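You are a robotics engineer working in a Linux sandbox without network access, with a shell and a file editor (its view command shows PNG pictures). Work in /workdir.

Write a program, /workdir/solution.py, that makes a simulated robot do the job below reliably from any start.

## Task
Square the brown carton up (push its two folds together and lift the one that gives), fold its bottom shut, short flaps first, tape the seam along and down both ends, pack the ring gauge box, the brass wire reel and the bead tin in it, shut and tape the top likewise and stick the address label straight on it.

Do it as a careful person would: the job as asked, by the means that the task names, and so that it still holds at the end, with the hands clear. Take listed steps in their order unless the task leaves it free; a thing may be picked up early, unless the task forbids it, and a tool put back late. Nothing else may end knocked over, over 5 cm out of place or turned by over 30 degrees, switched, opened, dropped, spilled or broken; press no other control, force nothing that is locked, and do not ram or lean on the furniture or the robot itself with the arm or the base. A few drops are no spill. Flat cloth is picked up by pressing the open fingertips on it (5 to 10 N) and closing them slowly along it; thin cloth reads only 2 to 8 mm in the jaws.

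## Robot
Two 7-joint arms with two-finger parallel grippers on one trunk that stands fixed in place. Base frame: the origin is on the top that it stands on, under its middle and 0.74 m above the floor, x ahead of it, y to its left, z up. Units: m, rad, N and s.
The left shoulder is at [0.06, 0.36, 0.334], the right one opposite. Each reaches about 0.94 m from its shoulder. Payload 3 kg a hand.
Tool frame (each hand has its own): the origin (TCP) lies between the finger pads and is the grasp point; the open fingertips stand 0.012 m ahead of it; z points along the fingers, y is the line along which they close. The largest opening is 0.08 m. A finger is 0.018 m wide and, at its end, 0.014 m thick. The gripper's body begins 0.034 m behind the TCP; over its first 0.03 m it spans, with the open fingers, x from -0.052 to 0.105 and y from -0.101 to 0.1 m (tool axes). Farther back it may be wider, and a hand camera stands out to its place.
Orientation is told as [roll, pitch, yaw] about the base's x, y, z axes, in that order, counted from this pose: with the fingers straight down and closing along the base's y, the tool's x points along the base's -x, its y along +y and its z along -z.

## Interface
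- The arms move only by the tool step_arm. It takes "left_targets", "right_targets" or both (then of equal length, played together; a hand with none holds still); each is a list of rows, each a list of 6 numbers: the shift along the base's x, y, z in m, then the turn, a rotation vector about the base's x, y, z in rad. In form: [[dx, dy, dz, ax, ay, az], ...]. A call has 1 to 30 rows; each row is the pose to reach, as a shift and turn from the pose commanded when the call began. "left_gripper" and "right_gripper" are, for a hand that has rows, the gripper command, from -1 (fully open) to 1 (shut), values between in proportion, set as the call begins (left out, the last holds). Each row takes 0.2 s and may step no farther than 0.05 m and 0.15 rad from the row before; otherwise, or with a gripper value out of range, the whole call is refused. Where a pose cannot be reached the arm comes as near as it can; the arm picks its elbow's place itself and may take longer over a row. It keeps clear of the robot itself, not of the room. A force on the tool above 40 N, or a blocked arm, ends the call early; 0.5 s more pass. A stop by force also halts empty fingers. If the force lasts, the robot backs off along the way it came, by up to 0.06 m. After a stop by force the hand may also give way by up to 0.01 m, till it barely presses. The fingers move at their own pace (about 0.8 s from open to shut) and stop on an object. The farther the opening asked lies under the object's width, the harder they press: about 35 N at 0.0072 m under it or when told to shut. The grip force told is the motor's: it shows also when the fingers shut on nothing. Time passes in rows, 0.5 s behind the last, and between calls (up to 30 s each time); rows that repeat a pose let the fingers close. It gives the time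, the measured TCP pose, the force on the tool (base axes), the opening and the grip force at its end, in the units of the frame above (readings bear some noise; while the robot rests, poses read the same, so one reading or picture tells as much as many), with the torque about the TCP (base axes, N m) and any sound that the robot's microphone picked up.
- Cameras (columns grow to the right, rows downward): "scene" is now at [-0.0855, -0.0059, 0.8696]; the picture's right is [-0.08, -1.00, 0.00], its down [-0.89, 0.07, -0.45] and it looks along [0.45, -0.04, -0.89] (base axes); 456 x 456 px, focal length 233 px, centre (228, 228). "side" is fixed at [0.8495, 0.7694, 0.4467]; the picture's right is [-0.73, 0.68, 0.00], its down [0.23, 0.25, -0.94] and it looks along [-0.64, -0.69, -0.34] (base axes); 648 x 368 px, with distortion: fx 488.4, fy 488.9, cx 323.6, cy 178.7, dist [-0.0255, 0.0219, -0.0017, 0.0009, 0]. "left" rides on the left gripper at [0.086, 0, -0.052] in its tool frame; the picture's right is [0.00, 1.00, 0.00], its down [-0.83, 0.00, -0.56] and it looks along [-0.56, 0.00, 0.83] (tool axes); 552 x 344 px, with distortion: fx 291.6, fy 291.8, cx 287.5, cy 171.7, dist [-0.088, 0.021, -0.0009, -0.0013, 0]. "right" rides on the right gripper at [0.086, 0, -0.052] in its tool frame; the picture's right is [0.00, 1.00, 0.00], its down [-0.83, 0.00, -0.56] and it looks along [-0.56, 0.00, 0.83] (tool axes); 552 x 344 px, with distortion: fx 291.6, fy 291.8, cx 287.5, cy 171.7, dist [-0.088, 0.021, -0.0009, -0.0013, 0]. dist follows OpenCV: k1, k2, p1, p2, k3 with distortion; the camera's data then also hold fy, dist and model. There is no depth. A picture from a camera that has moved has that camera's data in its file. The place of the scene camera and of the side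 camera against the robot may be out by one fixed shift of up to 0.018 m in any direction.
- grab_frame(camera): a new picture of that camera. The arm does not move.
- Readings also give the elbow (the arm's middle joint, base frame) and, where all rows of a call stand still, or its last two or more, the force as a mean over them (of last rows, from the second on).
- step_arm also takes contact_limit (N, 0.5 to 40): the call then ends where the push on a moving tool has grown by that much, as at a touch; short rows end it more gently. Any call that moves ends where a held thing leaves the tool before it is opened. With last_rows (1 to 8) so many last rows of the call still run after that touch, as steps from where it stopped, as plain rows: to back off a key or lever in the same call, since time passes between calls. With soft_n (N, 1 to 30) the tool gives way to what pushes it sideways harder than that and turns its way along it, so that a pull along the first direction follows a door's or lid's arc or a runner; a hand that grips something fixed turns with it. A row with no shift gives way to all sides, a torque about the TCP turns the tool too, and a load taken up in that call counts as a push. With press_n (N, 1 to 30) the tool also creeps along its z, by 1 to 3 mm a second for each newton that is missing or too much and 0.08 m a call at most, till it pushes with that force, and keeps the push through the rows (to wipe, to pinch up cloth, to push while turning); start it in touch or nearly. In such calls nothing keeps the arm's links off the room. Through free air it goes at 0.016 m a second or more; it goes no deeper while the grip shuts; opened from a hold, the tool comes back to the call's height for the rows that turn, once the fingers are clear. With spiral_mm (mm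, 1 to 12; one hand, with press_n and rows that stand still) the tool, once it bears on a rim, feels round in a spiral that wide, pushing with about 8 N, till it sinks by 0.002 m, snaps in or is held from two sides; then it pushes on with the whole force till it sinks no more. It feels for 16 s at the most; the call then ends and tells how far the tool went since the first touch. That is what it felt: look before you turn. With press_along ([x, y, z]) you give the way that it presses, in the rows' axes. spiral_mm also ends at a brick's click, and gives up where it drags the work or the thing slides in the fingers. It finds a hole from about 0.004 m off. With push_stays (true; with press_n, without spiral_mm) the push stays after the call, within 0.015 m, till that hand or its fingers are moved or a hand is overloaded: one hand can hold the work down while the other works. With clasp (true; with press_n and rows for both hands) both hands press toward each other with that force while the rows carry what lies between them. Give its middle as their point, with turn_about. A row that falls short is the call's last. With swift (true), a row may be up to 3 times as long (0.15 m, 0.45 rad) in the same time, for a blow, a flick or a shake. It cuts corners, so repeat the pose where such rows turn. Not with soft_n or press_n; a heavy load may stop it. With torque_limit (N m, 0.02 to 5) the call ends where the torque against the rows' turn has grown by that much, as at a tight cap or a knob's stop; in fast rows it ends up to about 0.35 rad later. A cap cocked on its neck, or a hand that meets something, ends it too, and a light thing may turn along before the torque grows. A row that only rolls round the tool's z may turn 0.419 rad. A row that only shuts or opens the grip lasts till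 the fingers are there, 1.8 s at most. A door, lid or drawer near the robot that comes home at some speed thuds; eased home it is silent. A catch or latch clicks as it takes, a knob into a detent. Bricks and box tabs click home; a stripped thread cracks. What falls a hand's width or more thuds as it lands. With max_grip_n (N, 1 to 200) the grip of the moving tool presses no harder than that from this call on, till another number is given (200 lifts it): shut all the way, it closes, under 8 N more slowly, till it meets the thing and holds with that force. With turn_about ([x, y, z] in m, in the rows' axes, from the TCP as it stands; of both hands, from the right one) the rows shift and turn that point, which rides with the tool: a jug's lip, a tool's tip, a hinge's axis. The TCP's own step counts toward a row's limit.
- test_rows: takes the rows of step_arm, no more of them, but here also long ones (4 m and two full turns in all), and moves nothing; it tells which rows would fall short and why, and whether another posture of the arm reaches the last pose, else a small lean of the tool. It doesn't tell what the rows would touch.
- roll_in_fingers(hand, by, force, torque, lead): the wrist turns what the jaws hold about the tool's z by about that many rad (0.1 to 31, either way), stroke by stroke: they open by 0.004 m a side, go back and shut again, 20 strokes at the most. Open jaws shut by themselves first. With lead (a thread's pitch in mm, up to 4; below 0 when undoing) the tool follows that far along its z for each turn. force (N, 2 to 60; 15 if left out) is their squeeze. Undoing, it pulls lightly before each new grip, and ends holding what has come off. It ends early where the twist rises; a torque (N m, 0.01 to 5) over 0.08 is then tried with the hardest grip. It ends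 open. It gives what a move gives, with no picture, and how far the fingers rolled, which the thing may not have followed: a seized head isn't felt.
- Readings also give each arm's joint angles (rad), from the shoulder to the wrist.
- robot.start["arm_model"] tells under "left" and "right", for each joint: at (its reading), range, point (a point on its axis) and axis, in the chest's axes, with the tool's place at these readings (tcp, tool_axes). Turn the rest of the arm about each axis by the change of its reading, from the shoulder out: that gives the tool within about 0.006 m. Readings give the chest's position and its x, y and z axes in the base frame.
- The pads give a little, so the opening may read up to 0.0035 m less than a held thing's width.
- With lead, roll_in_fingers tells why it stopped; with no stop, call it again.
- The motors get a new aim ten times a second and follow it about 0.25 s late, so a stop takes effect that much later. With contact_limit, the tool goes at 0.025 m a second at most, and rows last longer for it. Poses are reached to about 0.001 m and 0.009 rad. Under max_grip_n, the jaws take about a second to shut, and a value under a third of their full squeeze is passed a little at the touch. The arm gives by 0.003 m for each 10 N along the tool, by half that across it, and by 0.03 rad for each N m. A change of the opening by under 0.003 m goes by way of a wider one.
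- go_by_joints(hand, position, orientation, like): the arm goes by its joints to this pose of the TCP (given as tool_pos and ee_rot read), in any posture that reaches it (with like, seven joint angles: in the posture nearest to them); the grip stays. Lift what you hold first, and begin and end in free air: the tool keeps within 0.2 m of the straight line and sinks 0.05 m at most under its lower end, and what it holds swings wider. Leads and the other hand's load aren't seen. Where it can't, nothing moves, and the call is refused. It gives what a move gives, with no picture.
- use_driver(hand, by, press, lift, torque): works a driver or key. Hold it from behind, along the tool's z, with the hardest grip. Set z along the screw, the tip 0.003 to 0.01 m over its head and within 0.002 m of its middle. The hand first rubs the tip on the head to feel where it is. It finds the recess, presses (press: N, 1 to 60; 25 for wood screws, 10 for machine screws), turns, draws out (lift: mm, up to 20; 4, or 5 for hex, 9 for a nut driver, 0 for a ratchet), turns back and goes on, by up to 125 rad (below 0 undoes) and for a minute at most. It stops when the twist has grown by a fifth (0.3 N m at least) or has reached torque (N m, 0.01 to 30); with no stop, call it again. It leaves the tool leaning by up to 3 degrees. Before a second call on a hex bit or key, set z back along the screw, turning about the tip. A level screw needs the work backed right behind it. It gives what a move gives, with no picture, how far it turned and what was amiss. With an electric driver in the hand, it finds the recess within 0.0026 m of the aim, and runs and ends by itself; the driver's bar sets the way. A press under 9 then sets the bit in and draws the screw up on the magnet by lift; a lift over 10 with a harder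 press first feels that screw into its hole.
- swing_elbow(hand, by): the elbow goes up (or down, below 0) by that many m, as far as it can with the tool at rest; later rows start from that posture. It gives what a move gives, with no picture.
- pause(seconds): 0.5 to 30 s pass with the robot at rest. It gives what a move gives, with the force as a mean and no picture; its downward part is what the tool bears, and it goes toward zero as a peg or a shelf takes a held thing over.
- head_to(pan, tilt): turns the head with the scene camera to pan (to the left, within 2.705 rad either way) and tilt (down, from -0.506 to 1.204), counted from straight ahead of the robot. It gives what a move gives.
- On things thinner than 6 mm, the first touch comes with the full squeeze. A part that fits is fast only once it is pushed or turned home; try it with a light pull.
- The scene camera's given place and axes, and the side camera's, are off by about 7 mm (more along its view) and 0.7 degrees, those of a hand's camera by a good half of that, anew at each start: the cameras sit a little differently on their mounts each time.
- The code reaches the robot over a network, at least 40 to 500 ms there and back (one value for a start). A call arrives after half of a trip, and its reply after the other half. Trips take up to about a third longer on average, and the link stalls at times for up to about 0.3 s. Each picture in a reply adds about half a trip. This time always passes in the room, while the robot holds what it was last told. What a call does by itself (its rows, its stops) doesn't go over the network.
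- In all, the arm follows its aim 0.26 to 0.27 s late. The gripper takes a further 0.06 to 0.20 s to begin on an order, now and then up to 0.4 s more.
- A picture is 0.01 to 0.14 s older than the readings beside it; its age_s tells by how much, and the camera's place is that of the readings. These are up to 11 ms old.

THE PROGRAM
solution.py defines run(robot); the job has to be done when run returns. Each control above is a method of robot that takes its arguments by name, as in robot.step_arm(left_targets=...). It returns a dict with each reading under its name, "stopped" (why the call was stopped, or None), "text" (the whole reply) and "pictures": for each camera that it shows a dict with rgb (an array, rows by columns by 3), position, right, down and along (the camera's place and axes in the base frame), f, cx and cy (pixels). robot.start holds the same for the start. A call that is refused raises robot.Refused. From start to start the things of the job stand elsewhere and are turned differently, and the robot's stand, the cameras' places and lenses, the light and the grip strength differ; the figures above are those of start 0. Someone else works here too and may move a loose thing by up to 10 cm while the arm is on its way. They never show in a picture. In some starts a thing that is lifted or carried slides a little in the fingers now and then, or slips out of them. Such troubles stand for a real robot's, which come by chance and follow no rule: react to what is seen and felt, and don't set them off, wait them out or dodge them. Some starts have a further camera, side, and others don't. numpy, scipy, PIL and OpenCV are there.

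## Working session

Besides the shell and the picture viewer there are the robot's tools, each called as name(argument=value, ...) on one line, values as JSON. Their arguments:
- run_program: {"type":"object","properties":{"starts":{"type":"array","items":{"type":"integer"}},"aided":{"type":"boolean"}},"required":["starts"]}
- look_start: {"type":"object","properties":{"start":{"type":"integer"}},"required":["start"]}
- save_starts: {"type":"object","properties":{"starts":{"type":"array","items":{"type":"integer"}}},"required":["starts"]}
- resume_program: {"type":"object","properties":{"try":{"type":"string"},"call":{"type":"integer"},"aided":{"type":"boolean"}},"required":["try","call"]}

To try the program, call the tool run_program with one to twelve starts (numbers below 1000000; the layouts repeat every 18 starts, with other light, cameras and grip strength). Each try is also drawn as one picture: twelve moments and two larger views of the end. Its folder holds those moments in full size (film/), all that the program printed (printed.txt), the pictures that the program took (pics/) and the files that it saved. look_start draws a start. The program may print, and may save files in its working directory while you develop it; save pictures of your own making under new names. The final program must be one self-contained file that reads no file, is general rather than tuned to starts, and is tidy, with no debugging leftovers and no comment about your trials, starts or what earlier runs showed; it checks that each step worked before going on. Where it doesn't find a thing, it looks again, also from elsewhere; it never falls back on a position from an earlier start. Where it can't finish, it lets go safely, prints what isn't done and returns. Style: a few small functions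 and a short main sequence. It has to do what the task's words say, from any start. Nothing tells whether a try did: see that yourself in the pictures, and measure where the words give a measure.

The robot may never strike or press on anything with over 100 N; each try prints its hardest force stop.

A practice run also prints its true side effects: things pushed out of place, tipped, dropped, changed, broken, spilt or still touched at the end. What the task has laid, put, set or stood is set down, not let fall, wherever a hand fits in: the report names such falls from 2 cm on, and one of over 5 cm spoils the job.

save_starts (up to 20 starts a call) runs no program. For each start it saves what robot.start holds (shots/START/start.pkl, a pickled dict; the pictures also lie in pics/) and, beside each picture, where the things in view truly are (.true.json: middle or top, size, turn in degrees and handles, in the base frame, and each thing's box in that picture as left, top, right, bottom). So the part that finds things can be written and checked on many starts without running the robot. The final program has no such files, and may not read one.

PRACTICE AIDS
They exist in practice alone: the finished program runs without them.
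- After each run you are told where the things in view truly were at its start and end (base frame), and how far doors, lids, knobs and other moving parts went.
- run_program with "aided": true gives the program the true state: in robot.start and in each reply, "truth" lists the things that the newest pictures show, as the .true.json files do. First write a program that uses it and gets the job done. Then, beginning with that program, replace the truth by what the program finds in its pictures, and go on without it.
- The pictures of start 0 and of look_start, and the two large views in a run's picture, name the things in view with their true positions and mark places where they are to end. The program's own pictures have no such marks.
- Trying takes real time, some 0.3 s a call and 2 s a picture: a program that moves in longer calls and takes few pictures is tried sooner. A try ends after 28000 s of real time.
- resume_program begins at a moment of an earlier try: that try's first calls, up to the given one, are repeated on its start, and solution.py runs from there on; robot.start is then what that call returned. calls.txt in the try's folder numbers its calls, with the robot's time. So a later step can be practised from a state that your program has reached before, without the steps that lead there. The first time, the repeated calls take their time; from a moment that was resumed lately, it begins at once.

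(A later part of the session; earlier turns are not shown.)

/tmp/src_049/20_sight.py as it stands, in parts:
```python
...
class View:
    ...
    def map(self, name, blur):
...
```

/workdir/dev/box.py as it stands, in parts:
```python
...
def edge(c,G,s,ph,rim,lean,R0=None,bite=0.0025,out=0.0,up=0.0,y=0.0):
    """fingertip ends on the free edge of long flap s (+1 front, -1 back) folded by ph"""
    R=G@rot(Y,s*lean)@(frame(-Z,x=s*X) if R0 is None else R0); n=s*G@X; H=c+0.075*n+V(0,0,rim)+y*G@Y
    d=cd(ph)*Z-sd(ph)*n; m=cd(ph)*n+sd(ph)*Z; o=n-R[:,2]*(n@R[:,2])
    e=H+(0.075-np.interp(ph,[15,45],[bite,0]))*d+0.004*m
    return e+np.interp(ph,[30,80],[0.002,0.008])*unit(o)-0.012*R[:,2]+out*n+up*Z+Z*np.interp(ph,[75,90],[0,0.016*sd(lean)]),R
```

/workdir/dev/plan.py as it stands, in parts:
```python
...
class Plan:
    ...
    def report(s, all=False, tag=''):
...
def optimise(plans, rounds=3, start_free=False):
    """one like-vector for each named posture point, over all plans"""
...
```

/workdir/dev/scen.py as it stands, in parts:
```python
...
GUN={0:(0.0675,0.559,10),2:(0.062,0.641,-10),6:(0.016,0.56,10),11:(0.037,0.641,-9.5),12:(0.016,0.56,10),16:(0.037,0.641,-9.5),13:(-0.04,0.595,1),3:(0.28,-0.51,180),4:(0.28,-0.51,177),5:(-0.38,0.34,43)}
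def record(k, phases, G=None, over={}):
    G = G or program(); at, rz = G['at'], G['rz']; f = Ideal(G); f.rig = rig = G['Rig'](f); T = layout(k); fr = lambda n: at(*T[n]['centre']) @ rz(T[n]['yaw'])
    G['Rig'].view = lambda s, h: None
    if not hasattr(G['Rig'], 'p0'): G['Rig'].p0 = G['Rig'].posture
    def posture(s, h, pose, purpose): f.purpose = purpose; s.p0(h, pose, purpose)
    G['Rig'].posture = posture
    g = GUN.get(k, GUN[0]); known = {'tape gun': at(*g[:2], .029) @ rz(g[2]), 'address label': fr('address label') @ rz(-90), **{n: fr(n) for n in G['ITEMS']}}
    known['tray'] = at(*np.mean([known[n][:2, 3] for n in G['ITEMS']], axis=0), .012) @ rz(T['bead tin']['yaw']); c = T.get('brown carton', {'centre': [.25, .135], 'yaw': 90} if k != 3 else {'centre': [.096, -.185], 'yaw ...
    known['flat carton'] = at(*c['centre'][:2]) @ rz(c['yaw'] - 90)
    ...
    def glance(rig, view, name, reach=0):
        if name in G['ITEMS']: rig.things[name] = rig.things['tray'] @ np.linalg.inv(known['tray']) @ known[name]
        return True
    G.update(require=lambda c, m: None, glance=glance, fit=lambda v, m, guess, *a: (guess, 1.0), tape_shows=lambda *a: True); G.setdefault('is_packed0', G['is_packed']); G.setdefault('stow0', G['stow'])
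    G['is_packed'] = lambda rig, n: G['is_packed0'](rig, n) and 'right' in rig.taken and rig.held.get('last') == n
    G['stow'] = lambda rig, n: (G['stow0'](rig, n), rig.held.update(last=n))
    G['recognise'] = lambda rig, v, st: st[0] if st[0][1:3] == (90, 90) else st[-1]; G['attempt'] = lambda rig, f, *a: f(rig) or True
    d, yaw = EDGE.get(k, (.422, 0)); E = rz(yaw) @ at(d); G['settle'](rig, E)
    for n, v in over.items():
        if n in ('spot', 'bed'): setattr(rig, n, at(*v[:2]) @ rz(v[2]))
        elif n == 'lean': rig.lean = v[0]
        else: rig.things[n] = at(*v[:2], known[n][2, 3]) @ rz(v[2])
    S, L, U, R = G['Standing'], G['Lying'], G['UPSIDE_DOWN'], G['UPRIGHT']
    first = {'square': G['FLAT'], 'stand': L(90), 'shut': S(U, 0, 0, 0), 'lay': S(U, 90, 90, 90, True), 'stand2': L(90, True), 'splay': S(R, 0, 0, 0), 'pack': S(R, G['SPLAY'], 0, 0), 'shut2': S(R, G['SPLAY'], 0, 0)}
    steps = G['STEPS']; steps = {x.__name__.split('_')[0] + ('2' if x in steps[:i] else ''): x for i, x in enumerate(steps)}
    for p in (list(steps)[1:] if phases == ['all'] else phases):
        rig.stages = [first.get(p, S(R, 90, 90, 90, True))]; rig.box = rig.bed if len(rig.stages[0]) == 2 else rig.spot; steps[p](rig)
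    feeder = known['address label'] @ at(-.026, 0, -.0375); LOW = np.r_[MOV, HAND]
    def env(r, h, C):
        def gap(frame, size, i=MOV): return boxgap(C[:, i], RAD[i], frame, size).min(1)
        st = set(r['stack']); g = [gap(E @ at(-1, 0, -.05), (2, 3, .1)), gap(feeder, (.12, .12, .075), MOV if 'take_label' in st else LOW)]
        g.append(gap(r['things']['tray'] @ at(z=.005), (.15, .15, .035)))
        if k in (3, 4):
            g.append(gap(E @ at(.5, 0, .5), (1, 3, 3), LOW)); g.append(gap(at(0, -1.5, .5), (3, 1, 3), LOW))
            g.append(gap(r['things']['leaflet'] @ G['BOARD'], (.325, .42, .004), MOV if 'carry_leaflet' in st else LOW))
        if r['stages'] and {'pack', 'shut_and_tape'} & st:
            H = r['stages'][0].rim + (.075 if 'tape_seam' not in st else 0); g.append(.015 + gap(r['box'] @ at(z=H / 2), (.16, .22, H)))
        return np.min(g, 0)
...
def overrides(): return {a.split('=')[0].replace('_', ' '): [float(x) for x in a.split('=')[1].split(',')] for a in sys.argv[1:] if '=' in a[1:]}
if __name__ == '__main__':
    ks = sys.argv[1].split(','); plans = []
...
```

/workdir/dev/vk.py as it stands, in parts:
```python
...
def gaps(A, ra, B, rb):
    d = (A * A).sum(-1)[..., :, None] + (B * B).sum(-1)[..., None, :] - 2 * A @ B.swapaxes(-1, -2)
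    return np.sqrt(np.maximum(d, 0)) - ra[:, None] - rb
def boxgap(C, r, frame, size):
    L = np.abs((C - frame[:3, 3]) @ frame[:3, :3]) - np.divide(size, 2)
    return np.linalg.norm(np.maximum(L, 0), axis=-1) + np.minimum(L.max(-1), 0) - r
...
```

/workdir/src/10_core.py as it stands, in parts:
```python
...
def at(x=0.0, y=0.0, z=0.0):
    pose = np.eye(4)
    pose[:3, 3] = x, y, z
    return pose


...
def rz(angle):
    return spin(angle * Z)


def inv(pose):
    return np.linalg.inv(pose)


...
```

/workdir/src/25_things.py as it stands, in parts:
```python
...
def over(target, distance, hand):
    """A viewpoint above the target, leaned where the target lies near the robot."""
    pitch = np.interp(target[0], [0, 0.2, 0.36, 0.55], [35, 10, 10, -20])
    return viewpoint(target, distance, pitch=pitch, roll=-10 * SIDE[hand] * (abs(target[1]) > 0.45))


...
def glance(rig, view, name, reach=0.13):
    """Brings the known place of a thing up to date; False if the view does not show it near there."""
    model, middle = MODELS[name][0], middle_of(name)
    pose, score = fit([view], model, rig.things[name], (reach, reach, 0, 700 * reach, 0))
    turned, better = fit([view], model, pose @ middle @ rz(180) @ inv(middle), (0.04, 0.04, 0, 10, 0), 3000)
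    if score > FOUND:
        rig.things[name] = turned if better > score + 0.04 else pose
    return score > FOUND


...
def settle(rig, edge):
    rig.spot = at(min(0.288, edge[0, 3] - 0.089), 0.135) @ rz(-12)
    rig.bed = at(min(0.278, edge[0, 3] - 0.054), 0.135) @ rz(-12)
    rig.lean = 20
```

View /tmp/m.png

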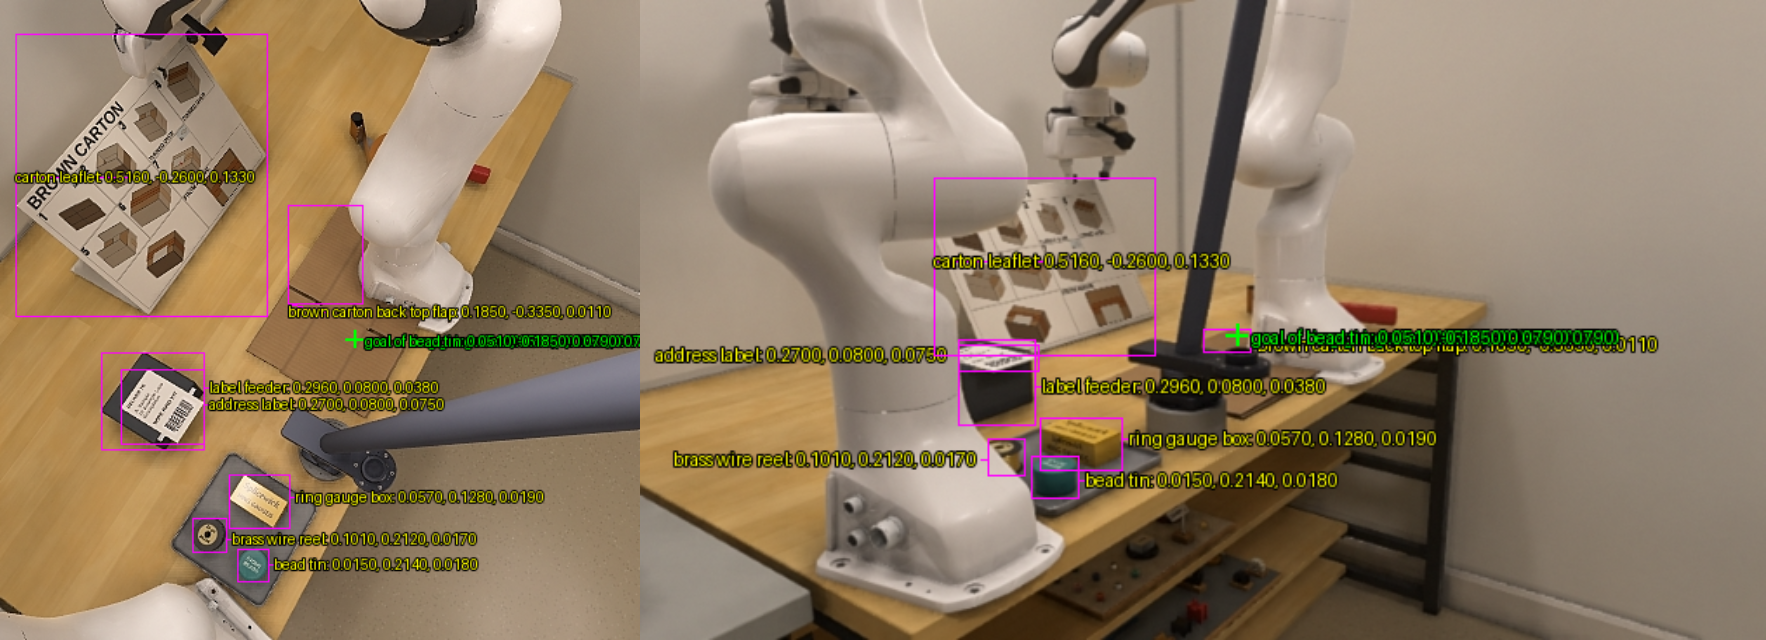

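```bash
cd /workdir; python - <<'E'
s=open('src/25_things.py').read()
s=s.replace("turned if better > score + 0.04 else pose","turned if better > score else pose")
s=s.replace('''    rig.lean = 20
''','''    rig.lean = 20
    if edge[0, 3] > 0.55:
        rig.left, rig.right = 'right', 'left'
        rig.spot = rig.bed = at(0.5, -0.15) @ rz(200)
        rig.lean = 0
''')
open('src/25_things.py','w').write(s)
s=open('dev/scen.py').read()
s=s.replace("    for n, v in over.items():","    if k in (3, 4) and 'make' not in phases: over = {'leaflet': [.6, .25, 180], 'tape gun': [g[0], g[1] - .15, g[2]], **over}\n    for n, v in over.items():")
open('dev/scen.py','w').write(s)
E
cd dev; time python scen.py 3 shut -o
```

```text
front flap right [0.9, -0.7, -0.2, 2.8, 2.4, -0.5, -2.3]
short flaps left [0.1, 0.8, 1.0, 1.5, -0.5, 1.3, -1.7]
back flap left [0.1, 0.3, 0.5, 1.9, -0.3, 0.7, -0.4]
taping right [-2.4, 0.8, 1.8, 2.4, -0.9, 1.2, 1.7]
beside the gun left [0.0, 0.3, 0.8, 2.0, -0.3, 0.9, -1.8]
gun back right [-1.7, -0.4, 1.0, 2.5, 0.4, 0.9, 0.7]
3 park L [-0.1 -0.4 0.1 2.5 0.0 1.0 -0.0] sv=0.030@fold_short_flaps:769 err=-0.007@fold_short_flaps:769
3 park R [-0.1 -0.4 0.1 2.5 0.0 1.0 -0.0] lim7=-0.622@fold_short_flaps:769 own=0.003@fold_long_flaps:787
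3 front flap R [0.9 -0.7 -0.2 2.8 2.4 -0.5 -2.3] lim6=-0.929@fold_long_flaps:801 sv=0.008@fold_long_flaps:792 err=-0.035@fold_long_flaps:801 arms=0.034@fold_long_flaps:799 jump=2.8
3 short flaps L [0.1 0.8 1.0 1.5 -0.5 1.3 -1.7] arms=0.037@fold_long_flaps:793
3 back flap L [0.1 0.3 0.5 1.9 -0.3 0.7 -0.4] arms=0.034@fold_long_flaps:799
3 park R [-0.0 -0.4 0.0 2.5 0.0 1.0 -0.0] lim4=-0.004@close_in:551 sv=0.035@close_in:551 err=-0.015@take_gun:809 jump=5.5
3 taping R [-2.4 0.8 1.8 2.4 -0.9 1.2 1.7] lim2=-0.105@tape_seam:878 sv=0.032@tape_seam:872 err=-0.007@tape_seam:873 jump=3.2
3 gun back R [-1.7 -0.4 1.0 2.5 0.4 0.9 0.7] lim4=0.008@park:269 jump=2.6
3 total 159.6
real	0m3.201s
user	0m3.116s
sys	0m0.279s
```

```bash
cd /workdir/dev; python - <<'E'
s=open('scen.py').read()
s=s.replace("        elif n == 'lean': rig.lean = v[0]\n","        elif n == 'lean': rig.lean = v[0]\n        elif n == 'swap': rig.left, rig.right = ('right', 'left') if v[0] else ('left', 'right')\n")
s=s.replace("    for p in (list(steps)[1:] if phases","""    def tape(rig, rim):
        b = rig.box; P = b @ at(0, .2, rim + .02) @ G['rx'](-10) @ G['GUN_UPRIGHT'] @ G['ON_ROLLER']; rig.held[rig.left] = 'tape gun'
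        rig.posture(rig.right, b @ G['touching']((0, -.082, rim + .006), G['Z'], G['tool'](roll=10, yaw=90)), 'back flap'); rig.posture(rig.left, P, 'taping'); G['tape_seam'](rig, b, rim)
    extra = {'tape': lambda r: tape(r, U), 'tape2': lambda r: tape(r, R), 'short': lambda r: G['fold_short_flaps'](r, r.box, U), 'short2': lambda r: G['fold_short_flaps'](r, r.box, R),
             'long': lambda r: G['fold_long_flaps'](r, r.box, S(U, 0, 0, 62)), 'long2': lambda r: G['fold_long_flaps'](r, r.box, S(R, G['SPLAY'], 0, 62))}
    first.update(tape=S(U, 90, 90, 90, True), long=S(U, 0, 0, 62), short=S(U, 0, 0, 0)); names = list(steps)[1:]; steps.update(extra)
    for p in (names if phases""")
s=s.replace("        if r['stages'] and {'pack'","""        if r['held'].get(h) == 'tape gun' and 'tape_seam' in st:
            gp = (r['P'][h] @ np.linalg.inv(G['ON_GUN']) @ GUNPTS.T).T[:, :3]; u = [boxgap(gp, GUNRAD, feeder, (.12, .12, .075)).min(), gaps(gp, GUNRAD, POLE[:, :3], POLE[:, 3]).min()]
            u += [(np.hypot(*(gp[:, :2] - (.06, y)).T) - GUNRAD - .08).min() for y in (.36, -.36)] + [boxgap(gp, GUNRAD, E @ at(.5, 0, .5), (1, 3, 3)).min()] * (k in (3, 4)); g.append(0 * g[0] + min(u) + .01)
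        if r['stages'] and {'pack'""")
s=s.replace("def record(","GUNPTS = np.array([(0, 0, 0, 1), (.04, -.03, 0, 1), (.105, -.053, 0, 1), (.2, -.026, 0, 1), (.28, -.026, 0, 1)]); GUNRAD = np.array([.02, .03, .056, .016, .016])\ndef record(")
open('scen.py','w').write(s)
E
cat > grid.py <<'E'
"""grid.py LAYOUT phases key xs ys yaws [overrides]: cost of the best postures for each site"""
import os; os.environ['OMP_NUM_THREADS']=os.environ['OPENBLAS_NUM_THREADS']='1'
from scen import *
import itertools, multiprocessing as mp, io, contextlib
ks, phases, key = sys.argv[1].split(','), sys.argv[2].split(','), sys.argv[3].split(','); xs, ys, yaws = [[float(v) for v in a.split(',')] for a in sys.argv[4:7]]
def one(site):
    plans = []
    for k in ks:
        for ph in (phases if '-s' in sys.argv else [None]):
            f, env = record(int(k), [ph] if ph else phases, over={**overrides(), **{n: site for n in key}}); plans.append(Plan(f.rows, f.posts, env))
    for p in plans:
        if '-p' not in sys.argv:
            for st in p.S:
                if st.name == 'park' and len(st.w) < 3: st.m = {k: v * 0 + 1 for k, v in st.m.items()}
    optimise(plans, rounds=2, start_free=True); out = io.StringIO()
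    with contextlib.redirect_stdout(out): c = sum(p.report() for p in plans)
    return c, site, ' '.join(sorted({w.split('@')[0] for w in out.getvalue().split() if '=' in w and 'jump' not in w or w == 'DEAD'}))
if __name__ == '__main__':
    R = sorted(mp.Pool(2).map(one, list(itertools.product(xs, ys, yaws))))
    for c, site, why in R[:int(os.environ.get('N', 10))]: print(round(c, 1), site, why[:150])
E
time python grid.py 3 tape,tape2 spot .42,.5,.58 -.3,-.2,-.1,.25 160,190,220,250 -s
```

```text
9.0 (0.5, -0.1, 190.0) arms=0.039 env=0.000 lim4=-0.069 lim4=0.019 pole=-0.001
15.1 (0.5, -0.2, 190.0) arms=0.024 arms=0.026 env=-0.005 lim4=-0.010 lim4=-0.106
17.3 (0.42, -0.1, 220.0) env=-0.008 lim4=-0.098 lim4=-0.175 own=0.001 pole=-0.017 pole=-0.021 sv=0.038
21.2 (0.5, -0.1, 220.0) env=-0.005 env=-0.014 env=-0.033 lim6=-0.137 lim7=-0.159 sv=0.037
25.9 (0.5, -0.2, 220.0) env=-0.005 env=-0.033 lim2=-0.165 lim6=-0.430 sv=0.044
35.4 (0.5, -0.3, 220.0) cross=0.003 cross=0.016 env=-0.005 err=-0.006 lim2=-0.274 lim4=-0.330 own=-0.001 own=-0.041 sv=0.031
38.5 (0.42, -0.2, 220.0) env=0.007 lim5=-0.515 lim6=-0.265 own=0.011 pole=-0.054 pole=-0.063
45.8 (0.42, -0.1, 190.0) arms=-0.004 arms=0.003 err=-0.006 lim4=-0.221 lim4=-0.377 lim4=0.072 own=-0.014 own=-0.042 pole=-0.013 sv=0.030
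56.9 (0.42, -0.3, 190.0) env=-0.036 lim5=-0.799 lim6=-0.189 own=0.004 pole=-0.051 pole=-0.055 sv=0.038 sv=0.045
61.7 (0.58, -0.1, 220.0) env=-0.014 env=-0.025 env=-0.085 lim2=-0.176 lim2=-0.276
real	0m41.474s
user	1m16.612s
sys	0m3.592s
```

```bash
cd /workdir/dev; echo facing; N=5 python grid.py 3 tape,tape2 spot .5,.53,.56 -.15,-.08,-.02 175,185,195,205 -s; echo standardlike; N=8 python grid.py 3 tape,tape2 spot .38,.44,.5 -.15,-.08,.24,.3 -60,-35,-10,20,45 -s swap=0 leaflet=.6,-.7,180
```

```text
facing
7.4 (0.53, -0.08, 205.0) env=-0.001 env=-0.022
8.1 (0.53, -0.08, 195.0) env=-0.010 env=0.006 lim2=-0.023 lim2=0.037
8.3 (0.5, -0.08, 205.0) arms=0.042 env=-0.015 env=0.003 lim4=0.046
8.9 (0.5, -0.15, 195.0) env=-0.010 env=0.002 lim2=0.014 lim4=-0.085
9.4 (0.53, -0.15, 195.0) arms=0.033 env=-0.014 env=0.005 lim4=0.020
standardlike
24.2 (0.38, 0.3, 20.0) arms=0.023 arms=0.035 env=-0.041 sv=0.033
46.2 (0.38, 0.24, -10.0) arms=-0.029 arms=-0.045 env=-0.037
58.6 (0.38, 0.3, -10.0) arms=-0.048 arms=-0.064 env=-0.037
143.6 (0.38, 0.24, 20.0) arms=-0.090 arms=0.000 cross=-0.077 cross=0.014 env=-0.041 fore=-0.038 lim4=-1.047 sv=0.007 sv=0.040
315.2 (0.44, 0.3, -10.0) arms=-0.014 arms=-0.084 arms=-0.103 arms=0.002 cross=-0.028 cross=0.014 env=-0.097 lim7=-1.413 lim7=-1.744 sv=0.026
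666.7 (0.44, 0.24, -10.0) arms=-0.024 arms=-0.081 arms=-0.086 arms=0.003 cross=-0.010 cross=0.005 env=-0.097 err=-0.061 fore=-0.009 lim7=-2.118 lim7=-2.311 sv=0.010 sv=0.018
1498.1 (0.38, 0.24, -35.0) arms=-0.056 arms=-0.061 arms=-0.084 arms=-0.104 cross=-0.042 cross=-0.072 env=-0.105 lim7=-4.717 lim7=-4.941 pole=-0.011 pole=-0.037 pole=-0.042
1586.1 (0.38, 0.3, -35.0) arms=-0.078 arms=-0.091 arms=-0.092 arms=-0.094 cross=-0.028 cross=-0.042 cross=-0.078 cross=-0.083 env=-0.085 lim7=-0.325 lim7=-0.384 lim7=-4.853 lim
```

```bash
cd /workdir/dev; for p in tape tape2; do python scen.py 3 $p -o spot=.52,-.09,200 | grep -v park; done; python scen.py 0 tape,tape2 | grep -v park; python scen.py 4 tape -o spot=.52,-.09,200 | grep -v park
```

```text
back flap left [0.0, 0.3, 0.7, 2.2, -0.1, 0.6, -0.4]
taping right [1.4, -0.8, -1.5, 2.3, -2.4, -0.0, 1.7]
beside the gun left [-0.6, 0.6, 1.4, 2.1, -0.7, 1.1, -1.6]
3 taping R [1.4 -0.8 -1.5 2.3 -2.4 -0.0 1.7] arms=0.040@tape_seam:873 jump=3.8
3 beside the gun L [-0.6 0.6 1.4 2.1 -0.7 1.1 -1.6] arms=0.040@tape_seam:873
3 total 2.3
back flap left [0.3, 0.4, 0.4, 2.2, -0.1, 0.4, -0.4]
taping right [-1.6, 1.0, 1.5, 2.3, -2.5, 0.2, 1.6]
beside the gun left [0.0, 0.4, 0.7, 2.2, -0.3, 0.7, -1.9]
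3 taping R [-1.6 1.0 1.5 2.3 -2.5 0.2 1.6] lim4=0.073@tape_seam:878 jump=4.0
3 beside the gun L [0.0 0.4 0.7 2.2 -0.3 0.7 -1.9] env=-0.011@hold_back_flap:887
3 total 4.0
0 taping L [-1.3 1.7 1.9 2.1 -0.2 2.6 -1.8] lim2=-0.569@tape_seam:862 jump=3.8
0 beside the gun R [-0.1 -0.5 1.2 2.5 0.6 0.9 0.9] pole=-0.033@hold_back_flap:887
0 taping L [-1.4 1.7 1.8 2.1 -0.4 2.5 -1.9] lim2=-0.538@tape_seam:862
0 beside the gun R [-0.4 -0.4 1.6 2.5 0.7 0.7 0.9] pole=-0.054@hold_back_flap:887
0 total 44.3
back flap left [0.0, 0.3, 0.7, 2.2, -0.1, 0.6, -0.4]
taping right [1.4, -0.8, -1.5, 2.3, -2.4, -0.0, 1.7]
beside the gun left [-0.6, 0.6, 1.4, 2.1, -0.7, 1.1, -1.6]
4 taping R [1.4 -0.8 -1.5 2.3 -2.4 -0.0 1.7] arms=0.040@tape_seam:873 jump=3.8
4 beside the gun L [-0.6 0.6 1.4 2.1 -0.7 1.1 -1.6] arms=0.040@tape_seam:873
4 total 2.3
```

```bash
cd /workdir/dev; python - <<'E'
s=open('scen.py').read()
s=s.replace("        elif n == 'lean': rig.lean = v[0]\n","        elif n == 'lean': rig.lean = v[0]\n        elif n == 'var': pass\n")
s=s.replace("    S, L, U, R = G[","""    if 'var' in over:
        V = np.diag([(1, 1, 1, 1), (1, -1, 1, 1), (-1, -1, 1, 1), (-1, 1, 1, 1)][int(over['var'][0])]); rig.spot, rig.bed = rig.spot @ V, rig.bed @ V; rig.left, rig.right = ('left', 'right') if rig.spot[1, 1] > 0 else ('right', 'left')
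        pr = lambda P: P @ np.diag([1, np.sign(np.linalg.det(P)), 1, 1]); u0, p1, a0 = G['unwound'], G['Rig'].posture, G['apart']
        G['unwound'] = lambda h, P: u0(h, pr(P)); G['Rig'].posture = lambda s, h, P, n: p1(s, h, pr(P), n); G['apart'] = lambda a, b: a0(pr(a), pr(b))
    S, L, U, R = G[""")
s=s.replace("        if r['stages'] and {'pack'","""        for o in HANDS:
            if r['held'].get(o) == 'tape gun':
                gp = (r['P'][o] @ np.linalg.inv(G['ON_GUN']) @ GUNPTS.T).T[:, :3]; i = idx('l2', 'l3', 'l4', 'l5', 'l5b') if o == h else MOV; g.append(gaps(C[:, i], RAD[i], gp, GUNRAD).min((-1, -2)))
        if r['stages'] and {'pack'""")
open('scen.py','w').write(s)
E
cat > /tmp/v.sh <<'E'
# v.sh layout phase "vars" extra...
k=$1; p=$2; vs=$3; shift 3
for v in $vs; do echo "$p var=$v: $(python scen.py $k $p -o var=$v "$@" | grep -E "^$k " | sed -E 's/\[[^]]*\]//; s/jump=[0-9.]*//; s/@[a-z_]*:/@/g' | cut -d' ' -f2- | awk '/=|total|DEAD/' | tr -s ' \n' ' ' | cut -c1-330)"; done
E
cp /tmp/v.sh .; for p in tape short long long2; do vs="0 1 2 3"; [ $p = tape ] && vs=0; sh v.sh 3 $p "$vs" spot=.52,-.09,200; done
```

```text
tape var=0: taping R arms=0.040@873 beside the gun L arms=0.040@873 total 2.3 
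short var=0: park L lim7=-0.147@769 sv=0.005@769 err=-0.016@769 park R lim7=-0.571@769 total 40.6 
short var=1: park L lim7=-0.147@769 sv=0.005@769 err=-0.016@769 park R lim7=-0.571@769 total 40.6 
short var=2: park R env=-0.070@769 total 16.1 
short var=3: park R env=-0.070@769 total 16.1 
long var=0: park R lim4=-0.077@787 front flap R lim4=-0.005@791 total 4.4 
long var=1: short flaps R env=-0.010@795 back flap R env=-0.010@796 total 6.7 
long var=2: park L lim4=0.070@787 sv=0.007@787 err=-0.009@787 env=-0.101@787 front flap L DEAD sv=0.007@791 err=-0.109@789 env=-0.106@791 total 794.8 
long var=3: park L arms=0.008@789 park R sv=0.013@787 err=-0.213@787 env=-0.123@787 arms=0.037@787 front flap R DEAD lim7=-2.659@801 sv=0.001@791 err=-0.256@791 env=-0.142@791 arms=-0.068@791 cross=-0.007@793 short flaps L arms=-0.068@791 cross=-0.007@793 total 7178.5 
long2 var=0: park R lim6=-1.315@787 sv=0.032@787 own=-0.040@787 front flap R DEAD lim6=-1.373@791 sv=0.010@801 err=-0.479@791 own=-0.097@791 back flap L env=-0.008@799 total 14409.3 
long2 var=1: park L pole=-0.064@787 arms=0.029@787 park R arms=0.029@789 front flap L pole=-0.067@791 arms=0.029@789 short flaps R env=-0.006@795 arms=0.033@790 back flap R env=-0.006@796 total 28.0 
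long2 var=2: park L lim4=-0.025@787 sv=0.002@787 err=-0.223@787 env=-0.149@787 front flap L DEAD lim4=-1.319@801 sv=0.010@791 err=-0.425@791 fore=-0.002@792 env=-0.123@792 arms=-0.066@791 cross=-0.076@791 short flaps R arms=-0.066@791 cross=-0.076@791 total 14463.4 
long2 var=3: park L arms=0.010@789 park R lim7=-0.115@787 sv=0.006@787 err=-0.394@787 env=-0.155@787 arms=0.036@787 front flap R DEAD lim2=-0.404@791 sv=0.018@792 err=-0.414@792 env=-0.104@792 arms=-0.031@792 cross=-0.078@792 short flaps L arms=-0.031@792 cross=-0.078@792 total 20402.6 
```

```bash
cd /workdir/dev; for l in 0 -20 -35; do echo lean $l; sh v.sh 3 lay "0" spot=.52,-.09,200 bed=.52,-.11,200 lean=$l; done;  for p in stand stand2; do sh v.sh 3 $p "0 1" spot=.52,-.09,200 bed=.52,-.11,200; done; sh v.sh 3 splay "0 1 2" spot=.52,-.09,200;  sh v.sh 3 square 0 bed=.52,-.11,200 lean=-10
```

```text
lean 0
lay var=0: park L env=0.001@574 park L lim4=-0.085@937 park R lim4=-0.206@937 own=-0.018@937 left end R lim6=-0.138@946 sv=0.030@946 err=-0.007@949 own=0.011@939 env=-0.001@940 right end L pole=-0.005@940 env=-0.029@940 park L env=0.001@574 total 30.7 
lean -20
lay var=0: park L env=0.001@574 park L lim4=-0.025@937 park R lim4=-0.213@937 own=-0.018@937 left end R lim2=-0.128@941 right end L env=-0.015@940 park L env=0.001@574 total 20.0 
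lean -35
lay var=0: park L env=0.001@574 park L lim4=0.022@937 park R lim4=-0.162@937 own=0.004@937 left end R env=-0.031@948 right end L env=-0.003@947 park L env=0.001@574 total 17.4 
stand var=0: park L env=0.001@574 park L pole=-0.064@724 park R arms=0.040@725 upper flap L arms=0.040@725 park L env=0.001@574 total 13.3 
stand var=1: park L env=0.001@574 park R lim6=-1.244@724 sv=0.036@724 own=-0.025@724 upper flap R lim5=-2.568@269 own=-0.009@726 park L env=0.001@574 total 264.7 
stand2 var=0: park L env=0.001@574 park L pole=-0.064@724 park R arms=0.044@725 upper flap L env=-0.001@733 arms=0.044@725 park L env=0.001@574 total 14.6 
stand2 var=1: park L env=0.001@574 park R lim6=-1.244@724 sv=0.036@724 own=-0.025@724 upper flap R lim5=-2.549@269 own=-0.009@726 park L env=0.001@574 total 261.9 
splay var=0: park L env=0.001@574 park L env=0.001@968 park R lim6=-0.288@973 sv=0.012@975 err=-0.156@975 park L env=0.001@574 total 1500.2 
splay var=1: park L env=0.001@574 park L lim7=-0.310@973 arms=0.028@973 park R arms=0.028@973 park L env=0.001@574 total 13.8 
splay var=2: park L env=0.001@574 park L env=-0.058@973 park L env=0.001@574 total 15.0 
square var=0: park L arms=-0.018@629 cross=-0.001@629 park R arms=-0.018@629 cross=-0.001@629 right fold L env=-0.021@675 right fold L env=-0.022@670 park L env=0.001@574 total 24.5 
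```

```bash
cd /workdir; wc -l src/*.py
```

```text
  277 src/10_core.py
  124 src/20_sight.py
  208 src/25_things.py
  129 src/30_square.py
  181 src/40_shut.py
   62 src/50_turn.py
  105 src/60_pack.py
   43 src/70_label.py
   45 src/90_main.py
 1174 total
```

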